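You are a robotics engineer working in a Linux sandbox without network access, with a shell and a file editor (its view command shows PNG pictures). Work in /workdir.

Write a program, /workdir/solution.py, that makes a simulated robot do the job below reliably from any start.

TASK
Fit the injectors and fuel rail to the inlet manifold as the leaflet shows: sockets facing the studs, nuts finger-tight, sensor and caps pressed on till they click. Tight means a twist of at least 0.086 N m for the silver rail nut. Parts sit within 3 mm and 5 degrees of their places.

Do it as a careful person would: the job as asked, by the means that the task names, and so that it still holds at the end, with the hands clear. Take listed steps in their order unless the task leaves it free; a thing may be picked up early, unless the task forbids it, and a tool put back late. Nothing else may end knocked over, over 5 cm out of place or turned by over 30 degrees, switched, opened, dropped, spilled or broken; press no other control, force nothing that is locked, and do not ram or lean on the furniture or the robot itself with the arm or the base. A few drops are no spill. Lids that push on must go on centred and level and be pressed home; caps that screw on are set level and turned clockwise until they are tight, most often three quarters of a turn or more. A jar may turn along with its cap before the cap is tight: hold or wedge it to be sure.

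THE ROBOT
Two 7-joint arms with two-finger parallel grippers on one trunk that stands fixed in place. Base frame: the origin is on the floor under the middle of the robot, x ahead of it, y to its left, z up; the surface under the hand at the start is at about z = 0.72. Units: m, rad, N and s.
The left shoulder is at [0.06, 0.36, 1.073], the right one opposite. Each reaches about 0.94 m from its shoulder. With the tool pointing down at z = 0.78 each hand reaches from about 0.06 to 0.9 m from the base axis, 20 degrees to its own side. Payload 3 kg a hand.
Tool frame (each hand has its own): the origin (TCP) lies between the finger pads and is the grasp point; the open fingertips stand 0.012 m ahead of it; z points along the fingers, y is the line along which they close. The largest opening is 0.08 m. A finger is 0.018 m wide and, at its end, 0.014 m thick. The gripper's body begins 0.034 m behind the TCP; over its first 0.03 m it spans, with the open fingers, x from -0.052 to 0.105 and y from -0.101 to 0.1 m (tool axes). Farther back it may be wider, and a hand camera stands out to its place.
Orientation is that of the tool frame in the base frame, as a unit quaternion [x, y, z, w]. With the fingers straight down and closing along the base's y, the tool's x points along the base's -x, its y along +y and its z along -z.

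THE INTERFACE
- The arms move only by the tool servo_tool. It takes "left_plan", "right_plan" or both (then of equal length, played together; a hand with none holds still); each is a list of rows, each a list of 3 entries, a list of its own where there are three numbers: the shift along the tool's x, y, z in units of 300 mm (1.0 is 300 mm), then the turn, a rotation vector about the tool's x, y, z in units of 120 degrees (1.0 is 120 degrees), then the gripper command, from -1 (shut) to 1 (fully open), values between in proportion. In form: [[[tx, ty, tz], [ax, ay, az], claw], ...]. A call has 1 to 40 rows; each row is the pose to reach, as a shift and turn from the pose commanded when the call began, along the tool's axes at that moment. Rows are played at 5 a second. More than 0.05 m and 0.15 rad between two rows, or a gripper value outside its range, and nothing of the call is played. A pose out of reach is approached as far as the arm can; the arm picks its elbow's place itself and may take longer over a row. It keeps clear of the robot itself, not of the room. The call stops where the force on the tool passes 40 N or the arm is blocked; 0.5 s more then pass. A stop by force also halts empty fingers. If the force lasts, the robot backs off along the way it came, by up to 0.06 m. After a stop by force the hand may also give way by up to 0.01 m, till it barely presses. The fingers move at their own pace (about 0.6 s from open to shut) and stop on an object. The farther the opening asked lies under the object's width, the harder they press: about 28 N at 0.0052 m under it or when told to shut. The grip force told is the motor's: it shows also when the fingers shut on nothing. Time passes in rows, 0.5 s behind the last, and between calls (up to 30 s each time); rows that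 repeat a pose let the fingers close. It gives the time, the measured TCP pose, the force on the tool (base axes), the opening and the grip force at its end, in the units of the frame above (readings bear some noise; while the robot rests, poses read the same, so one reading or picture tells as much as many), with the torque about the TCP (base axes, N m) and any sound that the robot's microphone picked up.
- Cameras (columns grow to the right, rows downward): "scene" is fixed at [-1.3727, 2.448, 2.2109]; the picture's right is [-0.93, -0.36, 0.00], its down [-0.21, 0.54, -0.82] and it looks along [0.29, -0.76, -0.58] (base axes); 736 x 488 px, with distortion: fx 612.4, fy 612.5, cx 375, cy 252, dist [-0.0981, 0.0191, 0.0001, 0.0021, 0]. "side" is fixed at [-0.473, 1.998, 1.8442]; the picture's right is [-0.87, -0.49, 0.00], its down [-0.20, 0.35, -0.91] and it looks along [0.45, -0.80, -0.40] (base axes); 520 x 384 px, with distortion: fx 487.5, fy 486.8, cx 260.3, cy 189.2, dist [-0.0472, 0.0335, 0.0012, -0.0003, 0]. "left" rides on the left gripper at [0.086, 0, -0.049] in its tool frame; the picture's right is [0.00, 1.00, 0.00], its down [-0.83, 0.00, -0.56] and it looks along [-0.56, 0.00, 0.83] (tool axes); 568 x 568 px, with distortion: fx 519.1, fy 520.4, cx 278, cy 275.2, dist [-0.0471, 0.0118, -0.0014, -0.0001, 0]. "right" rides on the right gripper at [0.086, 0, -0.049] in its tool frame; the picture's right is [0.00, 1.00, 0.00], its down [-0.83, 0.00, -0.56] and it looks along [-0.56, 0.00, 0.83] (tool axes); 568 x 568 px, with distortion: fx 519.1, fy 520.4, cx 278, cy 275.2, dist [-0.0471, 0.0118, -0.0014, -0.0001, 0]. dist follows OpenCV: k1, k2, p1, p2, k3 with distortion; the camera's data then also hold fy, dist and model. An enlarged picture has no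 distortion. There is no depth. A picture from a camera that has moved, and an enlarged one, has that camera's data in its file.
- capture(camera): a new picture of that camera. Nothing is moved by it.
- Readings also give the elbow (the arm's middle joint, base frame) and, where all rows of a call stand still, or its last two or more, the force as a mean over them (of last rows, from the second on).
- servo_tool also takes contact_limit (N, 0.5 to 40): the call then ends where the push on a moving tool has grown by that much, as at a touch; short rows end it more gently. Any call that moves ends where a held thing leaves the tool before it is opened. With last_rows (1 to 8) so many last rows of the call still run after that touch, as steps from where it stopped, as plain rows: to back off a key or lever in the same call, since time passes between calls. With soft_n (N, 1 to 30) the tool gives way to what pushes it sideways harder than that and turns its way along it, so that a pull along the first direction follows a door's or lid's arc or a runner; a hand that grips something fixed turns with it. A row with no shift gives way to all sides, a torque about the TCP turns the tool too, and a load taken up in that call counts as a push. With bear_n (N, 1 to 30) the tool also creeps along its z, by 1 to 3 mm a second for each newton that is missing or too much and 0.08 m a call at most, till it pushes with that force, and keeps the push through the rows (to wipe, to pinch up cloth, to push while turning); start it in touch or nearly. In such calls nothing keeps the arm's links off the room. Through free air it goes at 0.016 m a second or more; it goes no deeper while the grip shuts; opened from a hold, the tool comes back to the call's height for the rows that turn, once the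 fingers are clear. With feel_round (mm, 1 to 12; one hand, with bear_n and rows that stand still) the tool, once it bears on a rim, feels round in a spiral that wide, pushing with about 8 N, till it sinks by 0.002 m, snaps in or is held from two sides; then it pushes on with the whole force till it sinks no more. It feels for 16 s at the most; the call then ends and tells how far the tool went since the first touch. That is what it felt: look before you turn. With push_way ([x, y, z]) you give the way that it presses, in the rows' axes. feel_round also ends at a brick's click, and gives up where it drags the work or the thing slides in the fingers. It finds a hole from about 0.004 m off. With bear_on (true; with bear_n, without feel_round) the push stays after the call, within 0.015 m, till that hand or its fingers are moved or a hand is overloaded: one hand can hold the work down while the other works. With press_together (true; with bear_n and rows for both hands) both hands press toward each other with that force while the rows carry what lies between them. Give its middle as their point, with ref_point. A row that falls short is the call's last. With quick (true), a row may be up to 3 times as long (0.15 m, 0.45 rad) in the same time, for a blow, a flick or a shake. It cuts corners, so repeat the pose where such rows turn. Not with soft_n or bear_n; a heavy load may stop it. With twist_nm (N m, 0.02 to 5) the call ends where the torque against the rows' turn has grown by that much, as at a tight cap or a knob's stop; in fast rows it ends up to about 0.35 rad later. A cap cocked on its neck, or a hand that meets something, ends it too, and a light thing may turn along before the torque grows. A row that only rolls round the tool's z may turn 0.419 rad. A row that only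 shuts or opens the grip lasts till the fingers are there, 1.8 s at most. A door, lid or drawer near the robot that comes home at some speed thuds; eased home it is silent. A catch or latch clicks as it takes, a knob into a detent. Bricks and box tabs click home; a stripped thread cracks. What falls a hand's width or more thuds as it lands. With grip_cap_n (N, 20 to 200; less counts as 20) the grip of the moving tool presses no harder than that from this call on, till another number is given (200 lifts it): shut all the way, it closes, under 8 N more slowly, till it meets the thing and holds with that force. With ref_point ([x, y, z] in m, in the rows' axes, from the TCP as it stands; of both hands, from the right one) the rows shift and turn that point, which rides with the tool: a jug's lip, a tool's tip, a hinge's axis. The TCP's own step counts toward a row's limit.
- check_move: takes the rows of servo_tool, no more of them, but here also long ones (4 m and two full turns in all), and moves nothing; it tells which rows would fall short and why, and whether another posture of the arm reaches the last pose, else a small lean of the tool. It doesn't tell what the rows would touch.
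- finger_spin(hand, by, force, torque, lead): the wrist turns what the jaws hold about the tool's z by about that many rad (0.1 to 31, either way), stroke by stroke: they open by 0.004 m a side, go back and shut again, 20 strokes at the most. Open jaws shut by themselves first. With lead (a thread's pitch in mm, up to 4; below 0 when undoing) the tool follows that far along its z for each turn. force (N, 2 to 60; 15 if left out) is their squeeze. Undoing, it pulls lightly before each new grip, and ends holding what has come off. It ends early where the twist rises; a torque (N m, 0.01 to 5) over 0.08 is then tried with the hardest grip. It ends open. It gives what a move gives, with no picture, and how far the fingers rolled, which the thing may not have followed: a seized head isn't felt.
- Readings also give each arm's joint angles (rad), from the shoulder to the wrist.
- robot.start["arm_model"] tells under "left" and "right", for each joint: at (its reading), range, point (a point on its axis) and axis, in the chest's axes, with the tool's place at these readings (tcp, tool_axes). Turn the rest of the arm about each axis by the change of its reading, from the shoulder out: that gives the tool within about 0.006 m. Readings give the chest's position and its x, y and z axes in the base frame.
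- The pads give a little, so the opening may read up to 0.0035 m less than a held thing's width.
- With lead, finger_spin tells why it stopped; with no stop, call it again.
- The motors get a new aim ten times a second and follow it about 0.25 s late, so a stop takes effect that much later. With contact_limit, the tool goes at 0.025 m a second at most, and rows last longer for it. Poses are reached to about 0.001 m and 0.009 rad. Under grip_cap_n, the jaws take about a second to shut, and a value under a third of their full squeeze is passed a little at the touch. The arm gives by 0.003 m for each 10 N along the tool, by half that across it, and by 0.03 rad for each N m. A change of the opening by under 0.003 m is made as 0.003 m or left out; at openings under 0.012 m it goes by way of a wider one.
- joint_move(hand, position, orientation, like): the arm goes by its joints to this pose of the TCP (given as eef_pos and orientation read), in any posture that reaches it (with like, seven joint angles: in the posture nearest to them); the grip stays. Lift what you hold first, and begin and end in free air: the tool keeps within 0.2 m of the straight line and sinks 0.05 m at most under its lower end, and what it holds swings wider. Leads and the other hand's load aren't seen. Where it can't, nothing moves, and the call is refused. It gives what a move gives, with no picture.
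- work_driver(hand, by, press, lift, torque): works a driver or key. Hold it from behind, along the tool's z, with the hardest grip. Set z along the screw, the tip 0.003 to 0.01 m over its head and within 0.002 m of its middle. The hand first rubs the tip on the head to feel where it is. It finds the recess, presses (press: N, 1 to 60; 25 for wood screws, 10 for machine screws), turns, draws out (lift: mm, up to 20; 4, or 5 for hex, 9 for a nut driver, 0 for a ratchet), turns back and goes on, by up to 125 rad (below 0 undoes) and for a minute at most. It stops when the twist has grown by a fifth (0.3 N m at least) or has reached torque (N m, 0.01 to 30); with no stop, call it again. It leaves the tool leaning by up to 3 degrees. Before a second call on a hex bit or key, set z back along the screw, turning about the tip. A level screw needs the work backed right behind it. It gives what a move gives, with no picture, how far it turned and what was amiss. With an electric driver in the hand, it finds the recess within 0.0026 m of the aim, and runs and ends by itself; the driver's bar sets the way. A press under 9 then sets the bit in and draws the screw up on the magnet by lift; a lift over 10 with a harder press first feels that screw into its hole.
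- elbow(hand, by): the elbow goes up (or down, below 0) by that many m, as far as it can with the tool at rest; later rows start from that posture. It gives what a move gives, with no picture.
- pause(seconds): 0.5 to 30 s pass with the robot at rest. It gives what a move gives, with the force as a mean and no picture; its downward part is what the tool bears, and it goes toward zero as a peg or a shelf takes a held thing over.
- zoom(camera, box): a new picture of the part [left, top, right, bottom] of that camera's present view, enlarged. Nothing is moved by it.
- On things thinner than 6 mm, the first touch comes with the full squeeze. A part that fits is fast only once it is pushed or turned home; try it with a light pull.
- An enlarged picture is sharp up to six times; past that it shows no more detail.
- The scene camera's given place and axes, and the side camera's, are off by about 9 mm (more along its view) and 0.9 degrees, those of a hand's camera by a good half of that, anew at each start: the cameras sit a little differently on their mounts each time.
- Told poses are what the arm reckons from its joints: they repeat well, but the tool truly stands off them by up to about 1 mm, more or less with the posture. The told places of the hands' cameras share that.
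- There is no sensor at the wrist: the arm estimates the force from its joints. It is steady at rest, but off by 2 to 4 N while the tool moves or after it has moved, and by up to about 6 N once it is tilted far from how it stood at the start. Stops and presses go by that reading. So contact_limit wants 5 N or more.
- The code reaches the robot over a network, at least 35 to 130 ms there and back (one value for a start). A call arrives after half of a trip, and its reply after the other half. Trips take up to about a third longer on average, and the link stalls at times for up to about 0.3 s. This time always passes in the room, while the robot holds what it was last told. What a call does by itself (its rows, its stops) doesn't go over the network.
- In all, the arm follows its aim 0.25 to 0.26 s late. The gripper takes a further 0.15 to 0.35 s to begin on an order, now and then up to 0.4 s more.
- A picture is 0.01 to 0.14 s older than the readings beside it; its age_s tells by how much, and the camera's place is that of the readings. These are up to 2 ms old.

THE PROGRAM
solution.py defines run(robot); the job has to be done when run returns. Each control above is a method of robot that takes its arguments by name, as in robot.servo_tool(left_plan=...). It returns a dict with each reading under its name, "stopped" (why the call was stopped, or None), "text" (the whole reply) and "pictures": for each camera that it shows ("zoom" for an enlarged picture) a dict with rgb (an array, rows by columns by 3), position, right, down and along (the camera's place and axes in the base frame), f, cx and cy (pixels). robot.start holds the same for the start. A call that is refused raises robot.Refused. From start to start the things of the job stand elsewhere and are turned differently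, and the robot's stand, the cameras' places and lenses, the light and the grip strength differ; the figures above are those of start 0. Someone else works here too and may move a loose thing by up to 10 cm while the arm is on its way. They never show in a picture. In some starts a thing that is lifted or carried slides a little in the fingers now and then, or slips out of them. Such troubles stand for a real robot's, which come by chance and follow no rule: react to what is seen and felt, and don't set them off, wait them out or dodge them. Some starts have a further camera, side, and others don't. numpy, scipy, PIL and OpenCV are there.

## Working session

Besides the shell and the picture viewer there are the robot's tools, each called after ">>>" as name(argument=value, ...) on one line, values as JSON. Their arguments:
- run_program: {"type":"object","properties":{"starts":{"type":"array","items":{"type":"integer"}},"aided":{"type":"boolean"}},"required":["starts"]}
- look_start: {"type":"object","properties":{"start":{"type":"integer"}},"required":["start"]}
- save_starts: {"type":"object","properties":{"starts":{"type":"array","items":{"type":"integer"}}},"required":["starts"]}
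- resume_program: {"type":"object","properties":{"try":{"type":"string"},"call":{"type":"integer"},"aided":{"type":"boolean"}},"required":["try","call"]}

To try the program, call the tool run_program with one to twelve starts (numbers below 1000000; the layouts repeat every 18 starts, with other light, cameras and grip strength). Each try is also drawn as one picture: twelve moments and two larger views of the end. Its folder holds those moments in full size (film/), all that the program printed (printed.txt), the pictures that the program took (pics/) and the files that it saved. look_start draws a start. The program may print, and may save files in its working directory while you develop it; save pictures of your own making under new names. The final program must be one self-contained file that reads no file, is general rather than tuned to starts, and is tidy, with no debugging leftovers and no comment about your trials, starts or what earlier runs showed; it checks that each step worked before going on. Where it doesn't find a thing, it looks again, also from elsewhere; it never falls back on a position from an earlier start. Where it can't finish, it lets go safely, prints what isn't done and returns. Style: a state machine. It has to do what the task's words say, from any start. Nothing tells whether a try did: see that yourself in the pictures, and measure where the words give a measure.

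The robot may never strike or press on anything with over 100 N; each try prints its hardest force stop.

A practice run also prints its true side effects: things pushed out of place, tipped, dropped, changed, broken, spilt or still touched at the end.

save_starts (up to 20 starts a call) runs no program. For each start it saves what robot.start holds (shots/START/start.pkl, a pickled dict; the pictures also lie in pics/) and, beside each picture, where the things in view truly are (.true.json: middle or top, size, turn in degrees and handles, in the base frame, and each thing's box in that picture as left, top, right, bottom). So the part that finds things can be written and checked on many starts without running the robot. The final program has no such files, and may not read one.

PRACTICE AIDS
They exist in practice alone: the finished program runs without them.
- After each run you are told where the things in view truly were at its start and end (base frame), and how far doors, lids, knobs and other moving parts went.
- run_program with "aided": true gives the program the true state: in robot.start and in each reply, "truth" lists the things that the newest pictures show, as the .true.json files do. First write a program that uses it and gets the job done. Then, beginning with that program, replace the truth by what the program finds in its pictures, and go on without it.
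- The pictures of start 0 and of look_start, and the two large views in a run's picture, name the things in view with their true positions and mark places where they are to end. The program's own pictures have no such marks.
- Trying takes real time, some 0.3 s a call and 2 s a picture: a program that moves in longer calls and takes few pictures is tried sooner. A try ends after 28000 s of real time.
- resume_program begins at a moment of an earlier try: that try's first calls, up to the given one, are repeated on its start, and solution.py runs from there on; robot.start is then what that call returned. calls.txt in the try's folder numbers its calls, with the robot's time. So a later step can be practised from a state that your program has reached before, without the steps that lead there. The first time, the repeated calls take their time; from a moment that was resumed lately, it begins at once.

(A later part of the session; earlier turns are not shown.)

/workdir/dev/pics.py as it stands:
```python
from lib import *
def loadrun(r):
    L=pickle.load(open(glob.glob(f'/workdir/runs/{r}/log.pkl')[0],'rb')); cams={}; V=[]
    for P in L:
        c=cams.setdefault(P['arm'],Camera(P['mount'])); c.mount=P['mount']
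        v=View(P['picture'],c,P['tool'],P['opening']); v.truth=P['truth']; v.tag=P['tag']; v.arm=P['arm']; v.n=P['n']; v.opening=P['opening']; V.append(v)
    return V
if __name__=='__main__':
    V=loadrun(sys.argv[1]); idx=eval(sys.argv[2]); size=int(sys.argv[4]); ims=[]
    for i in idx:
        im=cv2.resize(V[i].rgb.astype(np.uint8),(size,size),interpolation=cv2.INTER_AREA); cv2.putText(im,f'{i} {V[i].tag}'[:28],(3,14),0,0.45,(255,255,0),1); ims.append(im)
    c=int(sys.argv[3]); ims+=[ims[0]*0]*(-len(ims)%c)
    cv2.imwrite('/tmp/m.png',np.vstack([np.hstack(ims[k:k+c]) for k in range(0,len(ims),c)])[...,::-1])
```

```bash
cd /workdir && cat src/f_plan.py
```

```text
# ---------------------------------------------------------------------------------------------
# Grips, and the route of a part to its seat
# ---------------------------------------------------------------------------------------------

@dataclass(eq=False)
class Seat:
    """A place in the manifold's frame where a part goes straight down by some way till it is home (mm)."""
    kind: Kind
    spot: tuple
    height: float
    way: float
    final: bool = True
    part: Part = None
    effort: int = 0         # how many states have been spent on it
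    redone: bool = False

    def home(self, bench):
        return bench.manifold @ shift(*np.array([*self.spot, self.height]) * MM)

    def targets(self, bench):
        """The poses that the part may have in it."""
        return self.home(bench) @ spins(12 if not self.final else ROUND if self.kind.symmetry > 1 else 1)

    def covers(self, other):
        """Whether a part in it sits on one in another seat."""
        return (self.kind, other.kind) in ((RAIL, INJECTOR), (RAIL, SPACER), (NUT, RAIL)) or (
            (self.kind, other.kind) == (INJECTOR, SEAL) and self.spot == other.spot)

    @property
    def shape(self):
        return MANIFOLD if self.final else RACK if self.kind is INJECTOR else BLOCK

    @property
    def sunk(self):
        """How much of the part ends up inside a hole."""
        return self.way * MM if self.kind in (SEAL, INJECTOR, SENSOR) else 0.0


def leaflet_seats():
    return ([Seat(SEAL, spot, 56.5, 4) for spot in BOSSES] + [Seat(INJECTOR, spot, 44.5, 24) for spot in BOSSES]
            + [Seat(SPACER, spot, 109, 46) for spot in STUDS] + [Seat(RAIL, (0, 0), 115, 16)]
            + [Seat(NUT, spot, 143, 12) for spot in STUDS]
            + [Seat(RED_CAP, VALVE, 143, 12), Seat(YELLOW_CAP, NIPPLE, 72, 12), Seat(SENSOR, PORT, 67.5, 13)])


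HOLDERS = [Seat(INJECTOR, spot, 6, 24, False) for spot in RACK_HOLES] + [Seat(SENSOR, BLOCK_HOLE, 7, 13, False)]

# Where the pads may bear (mm): across a width, between two heights on the z of a frame in the part.
Hold = namedtuple('Hold', 'width low high levels azimuths breadth toll frame', defaults=[(0,), (0,), 0, np.eye(4)])
ACROSS = [middle + by for middle in (90, 270) for by in (-45, -30, -20, -12, -6, 0, 6, 12, 20, 30, 45)] + [0, 180]
HOLDS = {
    SEAL: [Hold(19, 0.5, 11.5, (6, 9, 11.5, 14.5, 16))],
    SPACER: [Hold(17, 0.5, 29.5, (10, 17, 23, 28))],
    NUT: [Hold(13, 2, 11, (6.5, 9, 12, 14), breadth=(-3, 3)), Hold(16.5, 0.5, 10.5, (-1, 1, 3, 5.5, 8, 11), (90,), toll=3)],
    RED_CAP: [Hold(15, 0.5, 16.5, (2, 5, 8, 11, 14, 17, 20))],
    YELLOW_CAP: [Hold(15, 0.5, 16.5, (2, 5, 8, 11, 14, 17, 20))],
    INJECTOR: [Hold(17, 24, 66.5, (28, 33, 38), ACROSS), Hold(17, 24, 66.5, (56, 62), (0, 180)),
               Hold(30.5, 51, 61.5, (56, 59), (90, 270), frame=shift(-6.75 * MM)),
               Hold(9.1, 2, 24, (13,), ACROSS, toll=2), Hold(11.4, 67, 78, (77,), ACROSS, toll=2),
               Hold(11.8, 9, 21, (17, 20, 23), (90, 270), (-5, 0, 5), 1, shift(z=56.2 * MM) @ turn(-90 * DEG * EY))],
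    SENSOR: [Hold(21.8, 15, 27, (15, 18, 21, 24, 27, 30), (0, 180), (-6, 0, 6)),
             Hold(37.9, 17.5, 26.5, (16, 19, 22, 25, 28), (90, 270), (-5, 0, 5), frame=shift(-7 * MM))],
    RAIL: [Hold(18.8, 13, 26, (21, 24), (90, 270), (-8, 0, 8), abs(y) / 40, shift(y=y * MM)) for y in (0, -12, 12)]
          + [Hold(21, 0.5, 10, (2, 4), (0, 180), toll=4)]
          + [Hold(20, 20, 50, (38, 44), (0, 180), toll=4, frame=shift(0, y * MM, 26 * MM) @ turn(-90 * DEG * EY)) for _, y in STUDS],
}
TILTS = np.array([0, 12, 24, 36, 48, 63, 70, 80, 90, 105, 120, 135, 155, 180]) * DEG
BACK_OFF = 0.06
ROLL = 0.56             # how steeply the line that the fingers close along may slope
Grips = namedtuple('Grips', 'tools widths costs depths')
Hop = namedtuple('Hop', 'arm part grip width opening pick lift target seat cost rough', defaults=[False])


@cache
def grips_of(kind):
    """The ways to hold a part: the tool's pose in its frame, the width, the cost and the fingers' lowest point."""
    found = []
    for width, low, high, levels, azimuths, breadth, toll, frame in HOLDS[kind]:
        lines = np.array([(u, 0, z) for u in breadth for z in np.arange(low, high, 0.25)]) * MM
        for tilt, level, bite in itertools.product([*TILTS, *-TILTS[1:-1]], levels, (9, 6.5, 4.5, 3, *[0] * (len(breadth) > 2))):
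            T = shift(z=level * MM) @ turn(tilt * EY) @ DOWN @ shift(z=(bite - 12) * MM)
            u, _, z = apply(inverse(T), lines).T / MM
            inside = np.minimum(9 - np.abs(u), 8.5 - np.abs(z - 3.5))
            length = 0.25 * (inside > 0.8).sum() / len(breadth)
            if length > 2.5 and inside.max() > 2.2 and (bite == 9 or abs(math.sin(tilt)) > 0.7):
                cost = (4.5 / length) ** 2 + (2.6 / inside.max()) ** 2 + 0.25 * abs(math.sin(tilt)) + toll
                found += [(frame @ turn(azimuth * DEG * EZ) @ T, width * MM, cost) for azimuth in azimuths]
    tools, widths, costs = map(np.array, zip(*found))
    free = HAND_FIELD.least(tools, kind.shape.skin) > 3.5 * MM
    for back in (0, 12 * MM, 24 * MM):
        points = spread_out(tools @ shift(z=-back), finger_points(widths + 5 * MM))
        free &= distance(kind.shape.solids, points.reshape(-1, 3)).reshape(len(tools), -1).min(1) > (0.3 if kind is NUT else 1.8) * MM
    return Grips(tools[free], widths[free], costs[free], spread_out(tools[free], FINGER.corners)[..., 2].min(1))


def pinches(tools, points):
    """What it costs to close the pads on a body's points from some tool poses; the poses centred on it; its widths."""
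    x, y, z = np.moveaxis((points[None] - tools[:, None, :3, 3]).astype(np.float32) @ tools[:, :3, :3].astype(np.float32), -1, 0)
    inside = np.minimum(9 * MM - np.abs(x), 8.5 * MM - np.abs(z - 3.5 * MM))

    def bounds(where):
        return np.where(where, y, -1).max(1), np.where(where, y, 1).min(1)
    (high, low), (high_in, low_in) = bounds(inside > 0), bounds(inside > 3 * MM)
    most, least = bounds((np.abs(x) < 11 * MM) & (z < 13 * MM))
    touches = [(inside > 0) & (np.abs(y - side[:, None]) < 0.6 * MM) for side in (high, low)]
    a, b = (np.stack([(x * touch).sum(1), (z * touch).sum(1)], 1) / (touch.sum(1)[:, None] + 1e-9) for touch in touches)
    width = np.maximum(high - low, 1 * MM)
    cost = ((high - low - high_in + low_in) / (1.2 * MM)) ** 2 + (norm(a - b) / width / 0.4) ** 2
    cost += ((most - least - width) / (2 * MM)) ** 2 + norm(tools[:, :3, 3] - points.mean(0)) / 0.05
    cost[(high_in - low_in < 6 * MM) | (most - least > 0.06)] = np.inf
    return cost, risen(tools, tools[:, :3, 1] * (most + least)[:, None] / 2), most - least


def risen(poses, by):
    poses = poses.copy()
    poses[:, :3, 3] += by
    return poses


def tightness(room, least, snug):
    """What it costs to have only so much room."""
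    return np.where(room > least, (snug / np.maximum(room, 1e-6)) ** 2, np.inf)


def add_costs(cost, *tests):
    """Add to the costs what each test says of those that are still finite."""
    for test in tests:
        if len(left := np.flatnonzero(np.isfinite(cost))):
            cost[left] += test(left)
    return cost


class Planner:
    """Finds the next hop of a part: to its seat if a grip allows, else to a holder or a free spot first."""

    def __init__(self, bench, arms, part, shunned=()):
        self.bench, self.arms, self.part, self.kind = bench, arms, part, part.kind
        self.room, self.grips = Room(bench, part), grips_of(part.kind)
        self.shunned, self.exits = shunned, {}

    def upright(self, poses):
        """For each pose of the part and each grip, whether the hand comes from above and clears the bench."""
        rows = np.einsum('pj,gjk->pgk', poses[:, 2], self.grips.tools)
        possible = (np.abs(rows[..., 1]) < ROLL) & (rows[..., 2] < -0.15)
        low = np.minimum((rows[possible, :3] @ HAND.corners.T).min(1) - 3 * MM, (rows[possible, :3] @ FINGER.corners.T).min(1))
        possible[possible] = low + rows[possible, 3] > self.bench.height + 0.5 * MM
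        return possible

    def blocked(self, tools, openings, way):
        """Infinite where the hand can't move by a way, else zero."""
        cost = np.zeros(len(tools))
        for share in (0.3, 1.0):
            there = risen(tools, share * way)
            add_costs(cost, lambda k: np.where(self.room.body(there[k]) > 2 * MM, 0, np.inf),
                      lambda k: np.where(self.room.fingers(there[k], openings[k], floor=2) > 1.2 * MM, 0, np.inf))
        return cost

    def narrowness(self, tools, openings):
        """The cost of the hand's standing in poses, and of backing out of them."""
        return add_costs(np.zeros(len(tools)), lambda k: tightness(self.room.body(tools[k]), 2 * MM, 5.5 * MM),
                         lambda k: tightness(self.room.fingers(tools[k], openings[k], floor=2), 1.2 * MM, 2 * MM),
                         lambda k: self.blocked(tools[k], openings[k], -tools[k, :3, 2] * BACK_OFF))

    def fits(self, arm, tool, width):
        """Whether the hand can stand in a pose at all."""
        tools = tool[None]
        return self.room.hand(tools, width)[0] > 0 and np.isfinite(self.effort(arm, tools)[0])

    def effort(self, arm, tools):
        """What it costs an arm to stand in poses and to back out of them."""
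        postures, strain = arm.chain.solve(tools)
        backed, arrived = arm.chain.pursue(postures, tools @ shift(z=-BACK_OFF), 3)
        across = np.maximum(-arm.side * tools[:, 1, 3] - 0.15, 0)
        clear = self.room.links(arm.chain.forward(postures)[2]) > 0
        return np.where(arrived & clear, strain + 8 * across + 3 * np.maximum(backed[:, 3] - 2.6, 0), np.inf)

    def shyness(self, tools):
        """A cost for each time that a pose much like one of these has failed."""
        return sum(2.5 * (norm(tools[:, :3, 3] - failed[:3, 3]) < 12 * MM) * (np.einsum('nij,ij->n', tools[:, :3, :3], failed[:3, :3]) > 2.9)
                   for failed in self.shunned)

    def ways_out(self, T):
        """The ways to draw the part out from among the things round it, steepest first."""
        if T.tobytes() not in self.exits:
            ways = [EZ] + [apply(spin @ turn(slant * DEG * EY), EZ) for slant in (20, 38, 55) for spin in spins(8)]
            free = (way for way in ways if self.room.around(risen(np.array([T] * 4), np.outer((8, 16, 26, 40), way) * MM),
                                                            self.kind.shape.skin).min() > -1.5 * MM)
            first = next(free, EZ)
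            self.exits[T.tobytes()] = [0.04 * way for way in (first, *itertools.islice(free, 0 if first is EZ else 3))]
        return self.exits[T.tobytes()]

    def picks(self, T, tools, widths, standing):
        """The costs of taking the part with some tool poses, with the openings to come with and the ways to lift it."""
        openings = widths + 5 * MM
        cost = self.narrowness(tools, openings) + 3 * np.abs(tools[:, 2, 1]) + 1.5
        least = self.room.fingers(tools, openings, floor=9)
        for margin, relief in ((8 * MM, 1.0), (14 * MM, 0.5)):
            wider = (self.room.fingers(tools, widths + margin, floor=9) > np.minimum(least - 0.1 * MM, margin / 3)) & (openings > widths + margin / 2)
            openings, cost = np.where(wider, widths + margin, openings), cost - relief * wider
        lifts, stuck = np.zeros((len(tools), 3)), np.isfinite(cost)
        for way in [0.04 * EZ] if standing else self.ways_out(T):
            free = np.isfinite(add_costs(np.where(stuck, 0, np.inf), lambda k: self.blocked(tools[k], widths[k], way)))
            lifts[free], cost[free], stuck = way, cost[free] + 2 * (1 - unit(way)[2]), stuck & ~free
        lifts[stuck] = -tools[stuck, :3, 2] * 0.05
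        cost[stuck] += np.inf if standing else 1.0
        return cost + self.shyness(tools), openings, lifts

    def placings(self, arm, tools, widths, seat, cost):
        """The costs of bringing the part down and letting go of it with some tool poses, added to those given."""
        cost = cost + self.shyness(tools) + 3 * np.abs(tools[:, 2, 1]) * (seat is None)
        return add_costs(cost, lambda k: self.effort(arm, tools[k]),
                         lambda k: self.narrowness(tools[k], widths[k] + 6 * MM),
                         lambda k: self.blocked(tools[k], widths[k], EZ * ((seat.way if seat else 0) + 25) * MM))

    def hops(self, T, standing, targets, seat, bound):
        """The best hops from a pose to some others that cost less than a bound, cheapest first."""
        grips, poses, best = self.grips, self.kind.likenesses(T), {}
        can_pick, can_place = self.upright(poses), self.upright(targets)
        static = grips.costs + np.where(can_pick.any(0) & can_place.any(0), 0, np.inf)
        if seat:
            static[grips.depths < seat.sunk + 1.2 * MM] = np.inf
        if seat and seat.final:
            static += (5 if self.kind is not NUT else 1e4) * (1 + grips.tools[:, 2, 2])
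        order = np.argsort(static)[:(static < bound).sum()]
        size = max(4, 400 // max(len(poses), len(targets)))
        for chunk in (order[first:first + size] for first in range(0, len(order), size)):
            if static[chunk[0]] + 0.8 > min([bound] + [hop.cost for hop in best.values()]):
                break
            p, g = np.nonzero(can_pick[:, chunk])
            taking = poses[p] @ grips.tools[chunk[g]]
            base, openings, lifts = self.picks(T, taking, grips.widths[chunk[g]], standing)
            for arm in self.arms:
                turning = norm(rotation_vector(inverse(arm.tool) @ taking))
                cost = add_costs(base + static[chunk[g]] + 0.15 * turning, lambda k: self.effort(arm, taking[k]))
                taken = {g[k]: k for k in np.argsort(cost)[:(cost < bound).sum()][::-1]}
                t, h = np.nonzero(can_place[:, chunk] & np.isin(np.arange(len(chunk)), list(taken)))
                placing, widths = targets[t] @ grips.tools[chunk[h]], grips.widths[chunk[h]]
                total = self.placings(arm, placing, widths, seat, np.array([cost[taken[k]] for k in h]))
                for k in np.flatnonzero(total < bound):
                    j = taken[h[k]]
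                    hop = Hop(arm, self.part, grips.tools[chunk[h[k]]], widths[k], openings[j], taking[j], lifts[j], targets[t[k]],
                              seat, total[k] + np.dot((1.5, 0.1), gap(taking[j], placing[k])))
                    best[t[k]] = min(hop, best.get(t[k], hop), key=lambda hop: hop.cost)
        found = []
        for arm in dict.fromkeys(hop.arm for hop in best.values()):
            hops = [hop for hop in best.values() if hop.arm is arm]
            postures, _ = arm.chain.solve(np.array([tool for hop in hops for tool in (hop.pick, hop.target @ hop.grip)]))
            found += [hop._replace(cost=hop.cost + 0.1 * swept ** 2) for hop, swept in zip(hops, norm(postures[::2] - postures[1::2]))]
        return sorted(found, key=lambda hop: hop.cost)

    def free_spots(self):
        """Places on the bench with room all round: one near the part, and one that both arms reach."""
        spots = np.array([(x, y, self.bench.height) for x in np.arange(0.42, 0.7, 0.03) for y in np.arange(-0.36, 0.55, 0.03)])
        room = distance(self.room.solids, spots + 0.01 * EZ, 0.3) - self.kind.shape.radius
        cost = 20 * np.maximum(0.07 - room, 0) + 3 * np.abs(spots[:, 0] - 0.54) + 2 * self.bench.hazard(spots + 0.12 * EZ)
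        cost += 100 * (room < 0.015)
        near, middle = (spots[np.argmin(cost + 2 * away)] for away in (norm(spots - self.part.point), np.abs(spots[:, 1])))
        return [near, middle] if norm(near - middle) > 0.05 else [near]

    def stops(self, T, standing, spots):
        """Where the part may be put down on its way: sets of poses, each with its holder or None."""
        for holder in HOLDERS if not standing else ():
            above = risen(holder.home(self.bench)[None], 0.035 * EZ)
            if holder.kind is self.kind and self.room.around(above, self.kind.shape.skin)[0] > 4 * MM:
                yield holder.targets(self.bench), holder
        kind = self.kind
        turns = [norm(rotation_vector(kind.off_rest(T, rest))) for rest in kind.rests[:kind.steady]]
        for k, spot in itertools.product(np.argsort(turns), self.free_spots()) if spots else ():
            yield shift(*spot) @ kind.landings(kind.rests[k], kind.lean * DEG * (turns[k] > 1)), None

    def route(self, T, seat, standing=False, spots=1, bound=40):
        """The first hop of a cheap route from a pose to a seat, with the cost of the whole route; or None."""
        found = self.hops(T, standing, seat.targets(self.bench), seat, bound)[:1]
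        usual = 5.0 if self.kind in (INJECTOR, SENSOR) else 1.0
        for targets, holder in self.stops(T, standing, spots):
            ahead = 2.5 if holder else 4.0 + usual
            least = min([bound] + [hop.cost for hop in found])
            if least < ahead + (4.0 if holder else 3.0):
                continue
            for hop in self.hops(T, standing, targets, holder, least - ahead)[:3 if holder or self.kind.symmetry > 1 else 6]:
                toll = 1.5 if holder else 3.0
                there = hop.target if holder else self.kind.settled(hop.target, self.bench.height)
                if rest := self.route(there, seat, bool(holder), 0 if holder else spots - 1, least - hop.cost - toll):
                    found.append(hop._replace(cost=hop.cost + rest.cost + toll))
                    least = found[-1].cost
                    if rest.cost + toll < ahead + 2:
                        break
        return min(found, key=lambda hop: hop.cost, default=None)

    def onward(self, hop, seat):
        """For a part that is already held: the hop to a seat, if one is given and will do, or to a stop; or None."""
        options = [(seat.targets(self.bench), seat, 0)] if seat and not hop.rough else []
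        options += [(targets, holder, 5 if holder else 8) for targets, holder in self.stops(self.part.pose, hop.rough, 1)]
        as_held = resting(self.kind.shape, self.part.pose, self.kind.key)
        options += [(shift(*spot) @ spins(12) @ as_held, None, 12) for spot in self.free_spots()]
        found = []
        for targets, where, toll in options:
            tools = targets @ hop.grip
            possible = (np.abs(tools[:, 2, 1]) < ROLL) & (tools[:, 2, 2] < (-0.99 if where and self.kind is NUT else -0.1))
            cost = toll + 0.15 * norm(rotation_vector(inverse(hop.arm.tool) @ tools))
            cost = self.placings(hop.arm, tools, np.full(len(tools), hop.width), where, np.where(possible, cost, np.inf))
            found += [hop._replace(target=T, seat=where, cost=c) for T, c in zip(targets, cost) if np.isfinite(c)]
        return min(found, key=lambda hop: hop.cost, default=None)

    def pinch_costs(self, tools, points):
        """The costs of pinches that need not be neat, which fall steadily toward poses that have room."""
        def shortage(room, wanted):
            return (np.maximum(wanted - room, 0) / (1.5 * MM)) ** 2
        cost, tools, widths = map(np.concatenate, zip(*(pinches(some, points) for some in np.array_split(tools, len(tools) // 200 + 1))))
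        add_costs(cost, lambda k: shortage(self.room.fingers(tools[k], widths[k] + 5 * MM, floor=1.5), 3.5 * MM),
                  lambda k: shortage(np.minimum(self.room.body(tools[k]), HAND_FIELD.least(tools[k], points[::8])), 6 * MM),
                  lambda k: shortage(self.room.body(tools[k] @ shift(z=-0.02)), 5 * MM) + self.shyness(tools[k]))
        near = np.flatnonzero(cost < 20)
        cost[cost >= 20] += 20
        if len(near):
            cost[near] += np.minimum.reduce([self.effort(arm, tools[near]) for arm in self.arms] + [np.full(len(near), 20)])
        return cost, tools, widths

    def extraction(self, start=None):
        """A hop to a free spot, with any pinch that there is room for, near a given one or anywhere; or None."""
        T, random = self.part.pose, np.random.default_rng(len(self.shunned))
        points = apply(T, self.kind.shape.surface(1.5 * MM, 2.5 * MM))
        if start is None:
            tools = DOWN @ spins(360)[random.integers(360, size=12000)]
            tools = jittered(risen(tools, random.choice(points, len(tools)) + 3 * MM * EZ), 3 * MM, (0.25, 0.45, 0), random)
        else:
            tools = jittered(np.array([start] * 300), 1 * MM, 0.03, random)
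        cost, tools, widths = self.pinch_costs(tools, points)
        cost, tools, widths = (values[np.argsort(cost)[:40]] for values in (cost, tools, widths))
        for scale in np.geomspace(1 if start is None else 0.4, 0.15, 14):
            tries = self.pinch_costs(jittered(np.repeat(tools, 15, 0), 1.5 * MM * scale, 0.08 * scale, random), points)
            best = tries[0].reshape(-1, 15).argmin(1) + 15 * np.arange(len(tools))
            better = tries[0][best] < cost
            cost[better], tools[better], widths[better] = (values[best][better] for values in tries)
        extra, openings, lifts = self.picks(T, tools, widths, False)
        cost += extra
        for k in np.argsort(cost)[:(cost < 30).sum()]:
            arm = min(self.arms, key=lambda arm: self.effort(arm, tools[k:k + 1])[0])
            hop = Hop(arm, self.part, inverse(T) @ tools[k], widths[k], openings[k], tools[k], lifts[k], None, None, 0, True)
            if np.isfinite(self.effort(arm, tools[k:k + 1])[0]) and (hop := self.onward(hop, None)):
                return hop._replace(cost=cost[k])
        return None
```

```bash
cd /workdir && cat src/g_job.py
```

```text
# ---------------------------------------------------------------------------------------------
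# The job
# ---------------------------------------------------------------------------------------------

SWEEP = [(0.46, 0.14, 0.42), (0.67, 0.14, 0.3), (0.67, 0.47, 0.3), (0.46, 0.47, 0.42)]     # x, y and pitch
SECOND_SWEEP = [(0.36, 0.30, 0.3), (0.56, 0.0, 0.1), (0.74, 0.25, 0.45), (0.70, 0.60, 0.45), (0.42, 0.62, 0.2)]
SNAPPING = (*CAPS, SENSOR)
PITCH, THREAD = 1.25 * MM, 7.5 * MM         # a nut slides on till it is so far above its seat
TWIST = 0.13                                # N m, half as much again as is asked
HOVER = 15 * MM
GENTLE = 3 * MM                             # a row's length where a part comes down
PATIENCE = 120                              # states for one seat


class Job:
    """The state machine. Each state is a method that gives the next one, or raises Trouble."""

    def __init__(self, robot):
        self.link = Link(robot)
        self.arms = [Arm(self.link, name) for name in ('left', 'right')]
        self.bench = Bench()
        self.seats = leaflet_seats()
        self.arm = self.arms[0]         # the one at work
        self.views = []
        self.seat = self.hop = None
        self.hemmed = None              # a part that no neat grip takes to its seat
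        self.held = None                # the part in the hand
        self.home = None                # the tool's pose with that part in its place
        self.sought = None              # where a lost part was last
        self.clues = []                 # the views in which it was missed
        self.shunned = []               # tool poses that have failed
        self.misses = 0                 # how often the held part has not got to its place
        self.review_due = False

    def run(self):
        state = self.survey
        while state is not None:
            seat = self.seat or self.seats[-1]
            seat.effort += 1
            try:
                state = state() if seat.effort < PATIENCE else self.give_up()
            except Trouble as trouble:
                print(f'Trouble in {state.__name__}: {trouble}')
                seat.effort += 3
                state = self.recover

    # ----- helpers -----

    def use(self, arm):
        if arm is not self.arm:
            self.park()
            self.arm = arm
        return arm

    def park(self):
        self.arm.travel(pose(DOWN, (0.42, 0.5 * self.arm.side, 1.1)), self.bench)

    def sweep(self, stations):
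        """Wide views from above the bench."""
        for arm in self.arms:
            for x, y, pitch in stations:
                tool = pose(DOWN @ turn(pitch * EY), (x, y * arm.side, 1.12))
                if np.isfinite(arm.chain.solve(tool[None])[1][0]):
                    self.use(arm).travel(tool, self.bench, opening=WIDE)
                    yield arm.look()

    def views_of(self, point, arms, directions, distances=(0.3, 0.38, 0.46), radius=None):
        """Views of a point from some slants and headings, each by the first arm that can take it."""
        for slant, heading in directions:
            for arm in arms:
                if (tool := arm.viewpoint(point, distances, slant * DEG, heading * DEG, self.bench)) is not None:
                    self.use(arm).travel(tool, self.bench, opening=WIDE)
                    yield arm.look(point if radius else None, radius)
                    break

    def nearest_arms(self, point):
        return sorted(self.arms, key=lambda arm: -arm.side * point[1] - 0.1 * (arm is self.arm))

    def planner(self, part, arms=None):
        return Planner(self.bench, arms or self.arms, part, self.shunned)

    def follow_hand(self):
        self.held.pose = self.arm.tool @ inverse(self.hop.grip)

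    def is_holding(self):
        return self.arm.opening > max(self.arm.aim + 0.7 * MM, 3.5 * MM)

    def let_go(self):
        arm = self.arm
        if self.held is not None:
            arm.grip(self.hop.width + 7 * MM)
        self.held = None
        arm.go(arm.tool @ shift(z=-0.015), step=0.008)
        arm.go(arm.tool @ shift(z=0.015 - BACK_OFF), step=0.025, rest=1)

    def lose(self, part, views=()):
        self.bench.forget(part)
        self.sought, self.clues, self.held = part.point, list(views), None

    def height_left(self):
        return self.arm.tool[2, 3] - self.home[2, 3]

    # ----- finding things -----

    def survey(self):
        """Find the bench top, the manifold and the leaflet."""
        bench = self.bench
        for stations in (SWEEP, SECOND_SWEEP):
            self.views += self.sweep(stations)
            bench.find_outline(self.views)
            bench.manifold = bench.find_large(MANIFOLD, PLATE, self.views, [0.02])
            if bench.manifold is not None:
                bench.leaflet = bench.find_large(LEAFLET, PAPER, self.views, [0.05, 0.12, 0.2])
                return self.calibrate
        return self.give_up

    def calibrate(self):
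        """Measure the manifold's place and the cameras' mounts together, then find the parts."""
        bench, fits = self.bench, []
        for arm in self.arms[::-1]:
            views = list(self.views_of(apply(bench.manifold, (0.01, 0, 0.06)), [arm], ((35, -65), (5, -10), (45, 0), (35, 65))))
            self.views += views
            if views:
                fits.append((*fit_edges(MANIFOLD, bench.manifold, views, (10, 10, 3, 0, 0, 3), 8 * MM, calibrate=True), arm, views))
        if not fits:
            return self.give_up
        best = max(fits, key=lambda fit: fit[1])[0]
        agreeing = [T for T, *_ in fits if gap(T, best)[0] < 2.5 * MM]
        for T, _, arm, views in fits:
            if gap(T, best)[0] >= 2.5 * MM:
                arm.camera.mount = arm.told_mount
                fit_edges(MANIFOLD, best, views, (1, 1, 1, 0, 0, 0.2), 10 * MM, calibrate=True)
        bench.manifold = between(agreeing[0], agreeing[-1], 0.5)
        bench.height = bench.manifold[2, 3] + 0.5 * MM
        bench.scan(self.views)
        self.views = None
        return self.choose

    def search(self):
        """Look round, first where a lost part was last, till all parts of the next seat's kind are found."""
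        def around(point, directions):
            return self.views_of(point, self.nearest_arms(point), directions) if point is not None else ()
        middle = apply(self.bench.manifold, (0.01, 0, 0.03))
        looks = itertools.chain(around(self.sought, ((10, 0), (30, 70), (30, -70))), self.sweep(SWEEP),
                                around(middle, ((0, 0), (25, 100), (25, -100), (15, 180))), self.sweep(SECOND_SWEEP))
        views, self.sought, self.clues = self.clues, None, []
        self.bench.scan(views)
        while self.bench.missing(self.seat.kind) and (view := next(looks, None)):
            views = views[-2:] + [view]
            self.bench.scan(views, [view])
        if not self.bench.loose(self.seat.kind):
            self.seat.effort += PATIENCE // 4
            print(f'No {self.seat.kind.name} is to be seen')
        return self.choose

    # ----- moving a part -----

    def choose(self):
        """Take the leaflet's next seat, and plan a hop for one of the parts that fit it."""
        seat = next((seat for seat in self.seats if seat.part is None), None)
        if seat is not self.seat:
            self.seat, self.shunned, self.review_due = seat, [], seat is None or seat.kind is RAIL
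        if self.review_due:
            return self.review
        if seat is None:
            return self.finish
        parts = self.bench.loose(seat.kind)
        if not parts:
            return self.search
        if self.hop is not None and self.hop.part in parts and not self.shunned and not self.hop.part.hopeless:
            parts = [self.hop.part]
        routes = {part: self.planner(part).route(part.pose, seat, part.standing) for part in parts if not part.hopeless}
        self.hemmed = next((part for part, hop in routes.items() if hop is None), None)
        if self.hemmed is not None:
            return self.extract if self.hemmed.inspected else self.inspect
        if not routes:
            return self.give_up
        self.hop = (max if seat.kind is INJECTOR and not self.shunned else min)(routes.values(), key=lambda hop: hop.cost)
        return self.approach

    def close_views(self, part, arms):
        shape = part.kind.shape
        return list(self.views_of(apply(part.pose, shape.middle), arms, ((30, 60), (30, -60)), (0.2, 0.26, 0.32), shape.radius + 0.025))

    def inspect(self):
        """Look closely at a part for which no grip was found."""
        part = self.hemmed
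        views = self.close_views(part, self.nearest_arms(part.point))
        seen = self.bench.refit(part, views)
        if seen is None:
            self.lose(part, views)
            return self.search
        part.pose, part.views, part.inspected = seen.pose, seen.views, True
        return self.choose

    def extract(self):
        """Plan a longer route for that part, or else any pinch that takes it to a free spot."""
        part, planner = self.hemmed, self.planner(self.hemmed)
        hop = planner.route(part.pose, self.seat, part.standing, spots=2) or planner.extraction()
        if hop is None:
            print(f'No grip reaches one {part.kind.name}')
            part.hopeless = True
            return self.choose
        self.hop = hop
        return self.approach

    def approach(self):
        """Bring the open hand before the part, and look whether it lies as thought."""
        hop, bench = self.hop, self.bench
        arm, part, shape = self.use(hop.arm), hop.part, hop.part.kind.shape
        before = hop.pick @ shift(z=-BACK_OFF)
        unsure = not bench.in_sight(part, before @ arm.camera.mount) or (not part.standing and bench.leans(part.kind, part.pose))
        views = self.close_views(part, [arm]) if unsure and not part.inspected else []
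        self.shunned.append(hop.pick)
        arm.travel(before, bench, opening=hop.opening)
        self.shunned.pop()
        views.append(arm.look(apply(part.pose, shape.middle), shape.radius + 0.02))
        seen = bench.refit(part, views)
        if seen is None:
            self.lose(part, views)
            return self.search
        strayed = norm(seen.point - part.point)
        part.pose, part.views, part.inspected = seen.pose, seen.views, True
        planner = self.planner(part, [arm])
        hop = (planner.extraction(part.pose @ hop.grip) if hop.rough
               else next(iter(planner.hops(part.pose, part.standing, hop.target[None], hop.seat, 40)), None))
        if hop is None:
            return self.choose
        self.hop = hop
        length, swept = gap(arm.tool, self.hop.pick @ shift(z=-BACK_OFF))
        return self.pick if length < 0.015 and swept < 0.25 and strayed < 6 * MM else self.approach

    def pick(self):
        hop, arm, part = self.hop, self.arm, self.hop.part
        self.shunned.append(hop.pick)
        part.inspected = False
        arm.go(hop.pick @ shift(z=-0.05), opening=hop.opening)
        if arm.creep(hop.pick @ shift(z=-0.016), 10) > 4 * MM or arm.creep(hop.pick) > 2.5 * MM:
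            raise Trouble('the fingers have met something')
        x, _, z = apply(inverse(hop.pick), arm.tool[:3, 3])
        arm.grip(hop.width - 6 * MM if part.kind is SEAL else 0)
        as_planned = -(6.8 if part.kind is SEAL else 3.5) * MM < arm.opening - hop.width < 2.5 * MM
        if not self.is_holding() or not (as_planned or hop.rough):
            arm.grip(hop.opening)
            raise Trouble(f'the grip on the {part.kind.name} is wrong')
        self.hop, self.held, self.misses = hop._replace(grip=hop.grip @ shift(x, 0, z)), part, 0
        part.standing, part.views = False, []
        if arm.creep(moved(arm.tool, hop.lift), 15) > 8 * MM:
            raise Trouble(f'the {part.kind.name} is caught')
        self.shunned.pop()
        return self.carry

    def carry(self):
        """Hold the part over its target, and see there how both really stand."""
        hop, arm, part, bench = self.hop, self.arm, self.held, self.bench
        self.follow_hand()
        if not self.is_holding():
            raise Trouble(f'the {part.kind.name} has slipped out')
        over = moved(hop.target @ hop.grip, ((hop.seat.way * MM if hop.seat else 0.03 * hop.rough) + HOVER) * EZ)
        arm.travel(over, bench, part)
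        self.follow_hand()
        view = arm.look(apply(part.pose, 0.4 * part.kind.shape.middle), max(0.045, part.kind.shape.radius + 0.01))
        self.hop = hop._replace(grip=inverse(bench.in_hand(part, view, hop.width)) @ view.tool)
        self.follow_hand()
        if not self.is_holding():
            raise Trouble(f'the {part.kind.name} has slipped out')
        drift = bench.drift(view, hop.seat.shape) if hop.seat else np.zeros(3)
        self.home = moved(hop.target @ self.hop.grip, drift)
        length, swept = gap(hop.grip, self.hop.grip)
        if length > 5 * MM or swept > 6 * DEG or (hop.seat and not self.planner(part).fits(arm, self.home, hop.width)):
            self.misses += 0.5
            return self.replan
        return self.insert if hop.seat else self.put_down

    def replan(self):
        """Find where the held part can go with the grip that it has; after two misses, put it down."""
        self.follow_hand()
        self.review_due |= self.misses >= 2
        hop = self.planner(self.held).onward(self.hop, self.seat if self.misses < 2 else None)
        if hop is None or self.misses > 5:
            return self.set_aside
        self.hop = hop
        return self.carry

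    def set_aside(self):
        """Lower the held part onto a free spot as it is, and look for it there."""
        arm, part = self.arm, self.held
        low = apply(part.pose, part.kind.shape.corners)[:, 2].min()
        spot = self.planner(part).free_spots()[0]
        arm.travel(pose(arm.tool, spot + (arm.tool[2, 3] - low + 0.06) * EZ), self.bench, part)
        arm.creep(moved(arm.tool, -0.07 * EZ), 6)
        self.follow_hand()
        self.let_go()
        self.lose(part)
        return self.search

    def put_down(self):
        self.arm.creep(moved(self.home, -2 * MM * EZ), 6, GENTLE)
        return self.release

    def insert(self):
        """Lower the part into its seat, feeling for the hole if it lands on the rim."""
        arm, seat = self.arm, self.hop.seat
        snaps, clicks = seat.final and seat.kind in SNAPPING, self.link.clicks
        end = THREAD if seat.kind is NUT else 0
        lodged = end + (2.2 if seat.kind in (NUT, SEAL) else 4.5) * MM
        arm.creep(moved(self.home, (seat.way + 3) * MM * EZ))
        for limit in (7, 13):
            if self.height_left() > end + 1.5 * MM:
                arm.creep(moved(self.home, -2 * MM * EZ), limit, GENTLE)
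        if self.height_left() > lodged:
            arm.push(10, feel_round=4)
        if self.height_left() > lodged:
            arm.creep(moved(arm.tool, -(self.height_left() + 2 * MM) * EZ), 8)
        if self.height_left() > lodged or not self.is_holding():
            raise Trouble(f'the {seat.kind.name} does not go in')
        for force in (14, 22, 30) if snaps else ():
            if self.link.clicks == clicks:
                arm.push(force)
        self.held.clicked = self.link.clicks > clicks
        if seat.kind is NUT:
            self.held.pose = moved(self.hop.target, THREAD * EZ)
            self.home = moved(self.home, np.clip(self.height_left() - THREAD, -1.5 * MM, 1.5 * MM) * EZ)
            return self.tighten
        return self.release

    def tighten(self):
        """Run the nut down, keeping the fingers level with it, till it has twice withstood the twist."""
        arm, nut = self.arm, self.hop.part
        self.held, above, firm = None, nut.pose[2, 3] - self.hop.target[2, 3], 0
        for stint in range(8):
            if stint or arm.aim > 0:
                level = pose(swing(arm.tool[:3, 2], self.home[:3, 2]) @ arm.tool, self.home[:3, 3] + max(above, 0) * EZ)
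                arm.creep(level)
            reply = self.link.call('finger_spin', hand=arm.name, by=15.5, lead=PITCH / MM, torque=TWIST)
            arm.aim = arm.opening
            above -= float(reply.get('fingers rolled', 0)) / (2 * math.pi) * PITCH
            firm = firm + 1 if any(word in (reply['stopped'] or '') for word in ('twist', 'too hard')) else 0
            if firm == 2 or above < -5 * MM:
                break
        nut.clicked = firm == 2
        return self.release

    def release(self):
        hop = self.hop
        self.let_go()
        hop.part.pose, hop.part.standing = hop.target, hop.seat is not None
        if hop.seat is None:
            hop.part.pose = hop.part.kind.settled(hop.target, self.bench.height)
        return self.check if hop.seat and hop.seat.final else self.choose

    # ----- checking -----

    def check(self):
        """See that the part sits in its seat."""
        seat, part = self.seat, self.hop.part
        view = self.arm.look(apply(part.pose, part.kind.shape.middle), max(0.04, part.kind.shape.radius + 0.01))
        if self.sits(seat, part, [view]) and (part.clicked or part.kind not in (*SNAPPING, NUT)):
            seat.part, part.fitted = part, True
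            return self.choose
        print(f'The {part.kind.name} is not home yet')
        if part not in self.bench.parts:
            return self.search
        x, y, z = part.pose[:3, 3] - self.hop.target[:3, 3]
        return self.retighten if part.kind is NUT and math.hypot(x, y) < 3 * MM and z < THREAD + 2 * MM else self.choose

    def retighten(self):
        """Come back to a nut that has taken its thread but isn't tight."""
        arm, hop = self.use(self.hop.arm), self.hop
        self.home = hop.target @ hop.grip
        arm.travel(self.home @ shift(z=-BACK_OFF), self.bench, opening=hop.width + 10 * MM)
        return self.tighten

    def sits(self, seat, part, views):
        """Whether a part sits in its seat; in doubt it is looked at closely. If not, what is known of it follows suit."""
        bench = self.bench
        for close, most, steepest in ((False, 1.2 * MM * len(views), 2.5 * DEG), (True, 2.5 * MM, 4 * DEG)):
            views = self.close_views(part, self.nearest_arms(part.point)) + views if close else views
            home = moved(seat.home(bench), bench.drift(views[0], MANIFOLD))
            seen = bench.near_seat(part, home, views)
            if seen is not None:
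                swept = gap(seen, home)[1] if part.kind.symmetry == 1 else angle(seen[:3, 2], home[:3, 2]) / 1.5
                if norm(apply(seen, part.kind.key) - apply(home, part.kind.key)) < most and swept < steepest:
                    return True
        if seen is None:
            self.lose(part, views)
        else:
            part.pose, part.views, part.standing, part.inspected = seen, views, True, True
        return False

    def review(self):
        """Look over the fitted parts that nothing sits on yet, and take back those that aren't in their seats."""
        done = [seat for seat in self.seats if seat.part is not None]
        seats = [seat for seat in done if not seat.redone and not any(later.covers(seat) for later in done)]
        middle, views = apply(self.bench.manifold, (0, 0, 0.1)), {seat: [] for seat in seats}
        for _ in self.views_of(middle, self.nearest_arms(middle), ((30, 50), (30, -50)) if seats else ()):
            for seat in seats:
                views[seat].append(self.arm.look(seat.part.point, seat.kind.shape.radius + 0.03))
        self.review_due = False
        for seat in seats:
            if not self.sits(seat, seat.part, views[seat]):
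                print(f'The {seat.kind.name} has not stayed in its place')
                seat.part.fitted, seat.part, seat.redone = False, None, True
        return self.choose

    # ----- trouble and the end -----

    def recover(self):
        """Get clear, and take up the job again from what the hand still holds."""
        arm, hop, low = self.arm, self.hop, self.arm.tool[2, 3] < self.bench.height + 0.22
        if self.held is not None:
            self.follow_hand()
            if self.is_holding():
                self.misses += 1
                self.shunned.append(hop.target @ hop.grip)
                if not low or arm.creep(moved(arm.tool, 0.04 * EZ), 15) < 0.03:
                    return self.replan
                self.follow_hand()
                seated = gap(self.held.pose, hop.target)[0] < 0.02
                self.hop = hop._replace(target=self.held.pose, seat=hop.seat if seated else None)
                return self.release
            self.lose(self.held)
            self.sought = arm.tool[:3, 3] * (1, 1, 0) + self.bench.height * EZ
        if low:
            arm.creep(arm.tool @ shift(z=-0.05), 15)
        if self.views is not None:
            return self.survey
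        self.bench.scan([arm.look()])
        return self.choose if self.sought is None else self.search

    def finish(self):
        self.park()
        print('The job is done.')

    def give_up(self):
        """Set down what is held, take the hand clear, and say what is left."""
        try:
            if self.held is not None and self.is_holding():
                self.arm.creep(moved(self.arm.tool, -0.3 * EZ), 6)
                self.arm.grip(self.hop.width + 7 * MM)
            self.arm.creep(self.arm.tool @ shift(z=-0.05), 15)
            self.park()
        except Trouble as trouble:
            print(f'The hand could not be parked: {trouble}')
        left = Counter(seat.kind.name for seat in self.seats if seat.part is None)
        print('Not done:', ', '.join(f'{count} x {name}' for name, count in left.items()) or 'the last look')


def run(robot):
    Job(robot).run()
```

```bash
cd /workdir && cp -r src cache/src_before_ctx7 && cat dev/t_carry.py dev/rs.py dev/ed.py && cat dev/x_run.py && ls runs | tail -30 && df -h . | tail -1
```

```text
from rs import *
from top import top,save
ims=[]
for run,ks in eval(sys.argv[1]):
    r=R(run)
    for k in ks or [k for k,s in enumerate(r.S) if s['state']=='carry']:
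        job=r.job(k); hop,arm,B=job.hop,job.arm,job.bench; job.follow_hand(); part=job.held
        goal=moved(hop.target@hop.grip,((hop.seat.way*MM if hop.seat else 0)+HOVER)*EZ); room=Room(B,part); load=apply(inverse(arm.tool)@part.pose,part.kind.shape.skin[::3])
        (q,),(s0,)=arm.chain.solve(goal[None]); t=time.time()
        st,berth,path=arm.best_way(goal,q,B,room,load,arm.opening); t=time.time()-t
        lw=Arm.low_ways; Arm.low_ways=lambda *a:[]; st2,b2,old=arm.best_way(goal,q,B,room,load,arm.opening); Arm.low_ways=lw
        f=lambda p:'none' if p is None else 'n%d hz%.1f top%.0f'%(len(p),B.hazard(spread_out(np.array(p),load).mean(1)).sum(),(spread_out(np.array(p),load).mean(1)[:,2].max()-B.height)*1e3)
        print(run[-2:],k,part.kind.name[:6],'%.1fs'%t,'new',f(path),'b%.0f s%.1f'%(berth*1e3,st-s0),'| old',f(old),'b%.0f s%.1f'%(b2*1e3,st2-s0))
from pics import *
class R:
    def __init__(s,run):
        s.V=loadrun(run); s.S=pickle.load(open(glob.glob(f'/workdir/runs/{run}/snap.pkl')[0],'rb')); s.run=run
        s.n=int(glob.glob(f'/workdir/runs/{run}')[0].split('start')[1])
    def bench(s,k):
        S=s.S[k]; B=Bench(); B.manifold,B.leaflet,B.outline,B.height=S['manifold'],S['leaflet'],S['outline'],S['height']
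        B.parts=[Part(KINDS[p['kind']],p['pose'],[s.V[i] for i in p['views']],p['trust'],0,0,p['fitted'],p['standing'],p['inspected'],p['clicked']) for p in S['parts']]
        for v in s.V:
            c=S['cams'][v.arm=='right']
            if c: v.camera.mount,v.camera.cast=c[0],c[1]
        return B
    def job(s,k):
        S=s.S[k]
        class F:
            class Refused(Exception): pass
            start=pickle.load(open(f'/workdir/shots/{s.n%18}/start.pkl','rb'))
        F.start.update(S['reading'])
        job=Job(F); B=job.bench=s.bench(k)
        for st,i in zip(job.seats,S['seats']): st.part=None if i is None else B.parts[i]
        for a,c in zip(job.arms,S['cams']):
            a.camera=Camera(c[0]); a.camera.cast=c[1]; a.told_mount=c[2]
        job.arm=job.arms[S['arm']=='right']; job.views=None; job.home=S['home']
        job.held=None if S['held'] is None else B.parts[S['held']]
        job.seat=next((x for x in job.seats if x.part is None),None); h=S['hop']
        if h and h['part'] is not None: job.hop=Hop(**dict(h,arm=job.arms[h['arm']=='right'],part=B.parts[h['part']],seat=None if h['seat'] is None else (job.seats+HOLDERS)[h['seat']]))
        return job
def truth_near(v,p):
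    return min(v.truth,key=lambda t:norm(np.array(t['centre'])-p)) if v.truth else None
def show(ims,c,size=400):
    ims=[cv2.resize(i,(size,size),interpolation=cv2.INTER_AREA) for i in ims]; ims+=[ims[0]*0]*(-len(ims)%c)
    cv2.imwrite('/tmp/m.png',np.vstack([np.hstack(ims[k:k+c]) for k in range(0,len(ims),c)])[...,::-1])
def sub(f,a,b):
    f='/workdir/src/'+f if '/' not in f else f
    s=open(f).read(); assert s.count(a)==1,(f,a,s.count(a)); open(f,'w').write(s.replace(a,b))
def span(f,start,end,new):
    f='/workdir/src/'+f if '/' not in f else f
    s=open(f).read(); assert s.count(start)==1,(f,start,s.count(start)); a=s.index(start); b=s.index(end,a+1) if end else len(s)
    open(f,'w').write(s[:a]+new+s[b:])


import pickle,time,os,traceback
np.set_printoptions(precision=2,suppress=True,linewidth=200)
LOG=[]; SNAP=[]; TXT=open('texts.txt','w'); TR=open('trace.txt','w'); TAG=['']; NCALL=[0]; KEYS=set(); T0=time.time()
def note(*a):
    s=' '.join(str(x) for x in a); TR.write(s+'\n'); TR.flush(); TXT.write('## '+s+'\n')
_call=Link.call
def call(self,control,**a):
    try: r=_call(self,control,**a)
    except Trouble as e: note('   REFUSED',e); raise
    NCALL[0]+=1
    new=set(r)-KEYS
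    if new: KEYS.update(new); TXT.write(f'KEYS {sorted(new)}\n')
    arm=a.get('hand') or a.get('camera') or ('left' if 'left_plan' in a else 'right'); other='right_' if arm=='left' else 'left_'
    txt='\n'.join(l for l in r['text'].split('\n') if not l.startswith(('chest','truth',other)) and '_elbow' not in l and 'joints allow' not in l)
    TXT.write(f"--- {NCALL[0]} {TAG[0]} {control} {({k:(len(v) if k.endswith('plan') else v) for k,v in a.items()})}\n{txt[:1500]}\n"); TXT.flush()
    if r.get('stopped') or 'heard:' in r['text']: note('    ',NCALL[0],control,(r.get('stopped') or '')[:110],[l for l in r['text'].split('\n') if l.startswith('heard')] or '')
    self.last=r
    return r
Link.call=call
_look=Arm.look
def look(self,*a,**k):
    v=_look(self,*a,**k); r=self.link.last
    LOG.append(dict(picture=dict(r['pictures']['zoom']),arm=self.name,tag=TAG[0],tool=v.tool,mount=self.camera.mount,opening=self.opening,truth=r.get('truth'),n=NCALL[0]))
    v.n=len(LOG)-1; v.truth=r.get('truth')
    return v
Arm.look=look
def rel(job,p): return (apply(inverse(job.bench.manifold),p)*1e3).round().astype(int)
def snapshot(job,name):
    B=job.bench; h=job.hop
    SNAP.append(dict(state=name,call=NCALL[0],pics=len(LOG),manifold=B.manifold,leaflet=B.leaflet,outline=B.outline,height=B.height,
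        parts=[dict(kind=KINDS.index(p.kind),pose=p.pose,views=[v.n for v in p.views],trust=p.trust,fitted=p.fitted,standing=p.standing,inspected=p.inspected,clicked=p.clicked) for p in B.parts],
        seats=[None if s.part not in B.parts else B.parts.index(s.part) for s in job.seats], arm=job.arm.name,
        cams=[None if a.camera is None else (a.camera.mount,a.camera.cast,a.told_mount) for a in job.arms],
        reading={k:v for k,v in job.link.reading.items() if k not in ('pictures','text','truth')},
        held=B.parts.index(job.held) if job.held in B.parts else None, home=job.home,
        hop=None if h is None else dict(h._asdict(),arm=h.arm.name,part=B.parts.index(h.part) if h.part in B.parts else None,seat=None if h.seat is None else (job.seats+HOLDERS).index(h.seat))))
def describe(job):
    h=job.hop; G=h.grip
    where='SEAT' if h.seat and h.seat.final else 'holder%s'%(h.seat.spot,) if h.seat else 'spot%s'%(h.target[:2,3].round(2),)
    return f"{h.arm.name[0]} {h.part.kind.name} at {rel(job,h.part.point)} -> {where} c{h.cost:.1f} th{np.degrees(np.arccos(np.clip(-G[2,2],-1,1))):.0f} pick{np.degrees(np.arccos(np.clip(-h.pick[2,2],-1,1))):.0f} tip{apply(G,(0,0,.012))[2]*1e3:.0f} w{h.width*1e3:.0f}+{(h.opening-h.width)*1e3:.0f}"
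def traced(name):
    f=getattr(Job,name)
    def g(self):
        TAG[0]=name; snapshot(self,name); t=time.process_time(); n=len(LOG); h=self.hop
        note(f"[{len(SNAP)-1}] t{self.link.reading['t']:.0f} c{NCALL[0]} p{n} {name}")
        try: nxt=f(self)
        except Trouble as e: note('    TROUBLE',e); raise
        if name in ('choose','approach','replan','extract') and self.hop is not h and self.hop is not None: note('    ',describe(self))
        if name=='carry' and h is not None: d=inverse(h.grip)@self.hop.grip; note('     slide',(d[:3,3]*1e3).round(1),(rotation_vector(d)/DEG).round(1),'drift',((self.home[:3,3]-(self.hop.target@self.hop.grip)[:3,3])*1e3).round(1),'open %.1f'%(self.arm.opening*1e3))
        if name=='insert': note('     left %.1f'%(self.height_left()*1e3))
        if name in('calibrate','search'): note('     missing',{k.name:self.bench.missing(k) for k in KINDS if self.bench.missing(k)})
        if time.process_time()-t>5: note('     cpu %.1f'%(time.process_time()-t))
        return nxt
    g.__name__=name; setattr(Job,name,g)
for _n in [n for n in ('survey calibrate search choose approach pick carry put_down insert tighten release check review recover finish give_up inspect extract shove clear replan set_aside retighten').split() if hasattr(Job,n)]: traced(_n)
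_near=Bench.near_seat
def near(self,part,home,views):
    s=_near(self,part,home,views)
    note('     near_seat',len(views),part.kind.name,None if s is None else (((apply(s,part.kind.key)-apply(home,part.kind.key))*1e3).round(1),(rotation_vector(inverse(home)@s)/DEG).round(1)))
    return s
Bench.near_seat=near
_refit=Bench.refit
def refit(self,part,views):
    s=_refit(self,part,views)
    note('     refit',None if s is None else (((s.point-part.point)*1e3).round(1),'%.0f deg'%(gap(s.pose,part.pose)[1]/DEG),'sharp %.2f'%s.sharp))
    return s
Bench.refit=refit
_inh=Bench.in_hand
def inh(self,part,view,w):
    T=_inh(self,part,view,w)
    if view.truth:
        c=apply(T,part.kind.shape.middle); t=min(view.truth,key=lambda t:norm(c-t['centre'])); R=view.tool[:3,:3]
        note('     in_hand truth-guess',((t['centre']-apply(part.pose,part.kind.shape.middle))*1e3).round(1),'truth-fit',((t['centre']-c)*1e3).round(1),'tilt',t['tilt'],'fit %.0f'%(angle(T[:3,2],EZ)/DEG),'yaw',t['yaw'])
    return T
Bench.in_hand=inh
def restore(job,S):
    B=job.bench; B.manifold,B.leaflet,B.outline,B.height=S['manifold'],S['leaflet'],S['outline'],S['height']
    B.parts=[Part(KINDS[p['kind']],p['pose'],[],p['trust'],0,0,p['fitted'],p['standing'],p['inspected'],p['clicked']) for p in S['parts']]
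    for s,k in zip(job.seats,S['seats']): s.part=None if k is None else B.parts[k]
    for a,(m,c,t) in zip(job.arms,S['cams']): a.camera=Camera(m); a.camera.cast=c; a.told_mount=t
    job.arm=job.arms[S['arm']=='right']; job.views=None; job.home=S['home']
    job.held=None if S['held'] is None else B.parts[S['held']]
    job.seat=next((s for s in job.seats if s.part is None),None)
    h=S['hop']
    if h and h['part'] is not None: job.hop=Hop(**dict(h,arm=job.arms[h['arm']=='right'],part=B.parts[h['part']],seat=None if h['seat'] is None else (job.seats+HOLDERS)[h['seat']]))
RESUME=None     # (run folder, snapshot number)
SETUP=None
def run(robot):
    job=Job(robot)
    try:
        if RESUME:
            S=pickle.load(open(f'/workdir/runs/{RESUME[0]}/snap.pkl','rb'))[RESUME[1]]; restore(job,S)
            if job.held is not None:
                job.arm.aim=job.hop.width-6*MM if job.held.kind is SEAL else 0
            job.survey=getattr(job,S['state'])
        if SETUP: SETUP(job)
        job.run()
    except Exception:
        note(traceback.format_exc()); raise
    finally:
        note('END t',job.link.reading['t'],'real %.0f'%(time.time()-T0)); snapshot(job,'end')
        pickle.dump(SNAP,open('snap.pkl','wb')); pickle.dump(LOG,open('log.pkl','wb'))
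017_start40
017_start43
017_start46
017_start49
017_start50
017_start52
018_start0
018_start11
018_start12
018_start15
018_start2
018_start5
018_start6
018_start9
019_start0
019_start1
019_start10
019_start12
019_start13
019_start3
019_start4
019_start8
020_start1
020_start10
020_start13
020_start14
020_start16
020_start3
020_start4
020_start7
/dev/vda        252G  8.1G   74G  10% /
```

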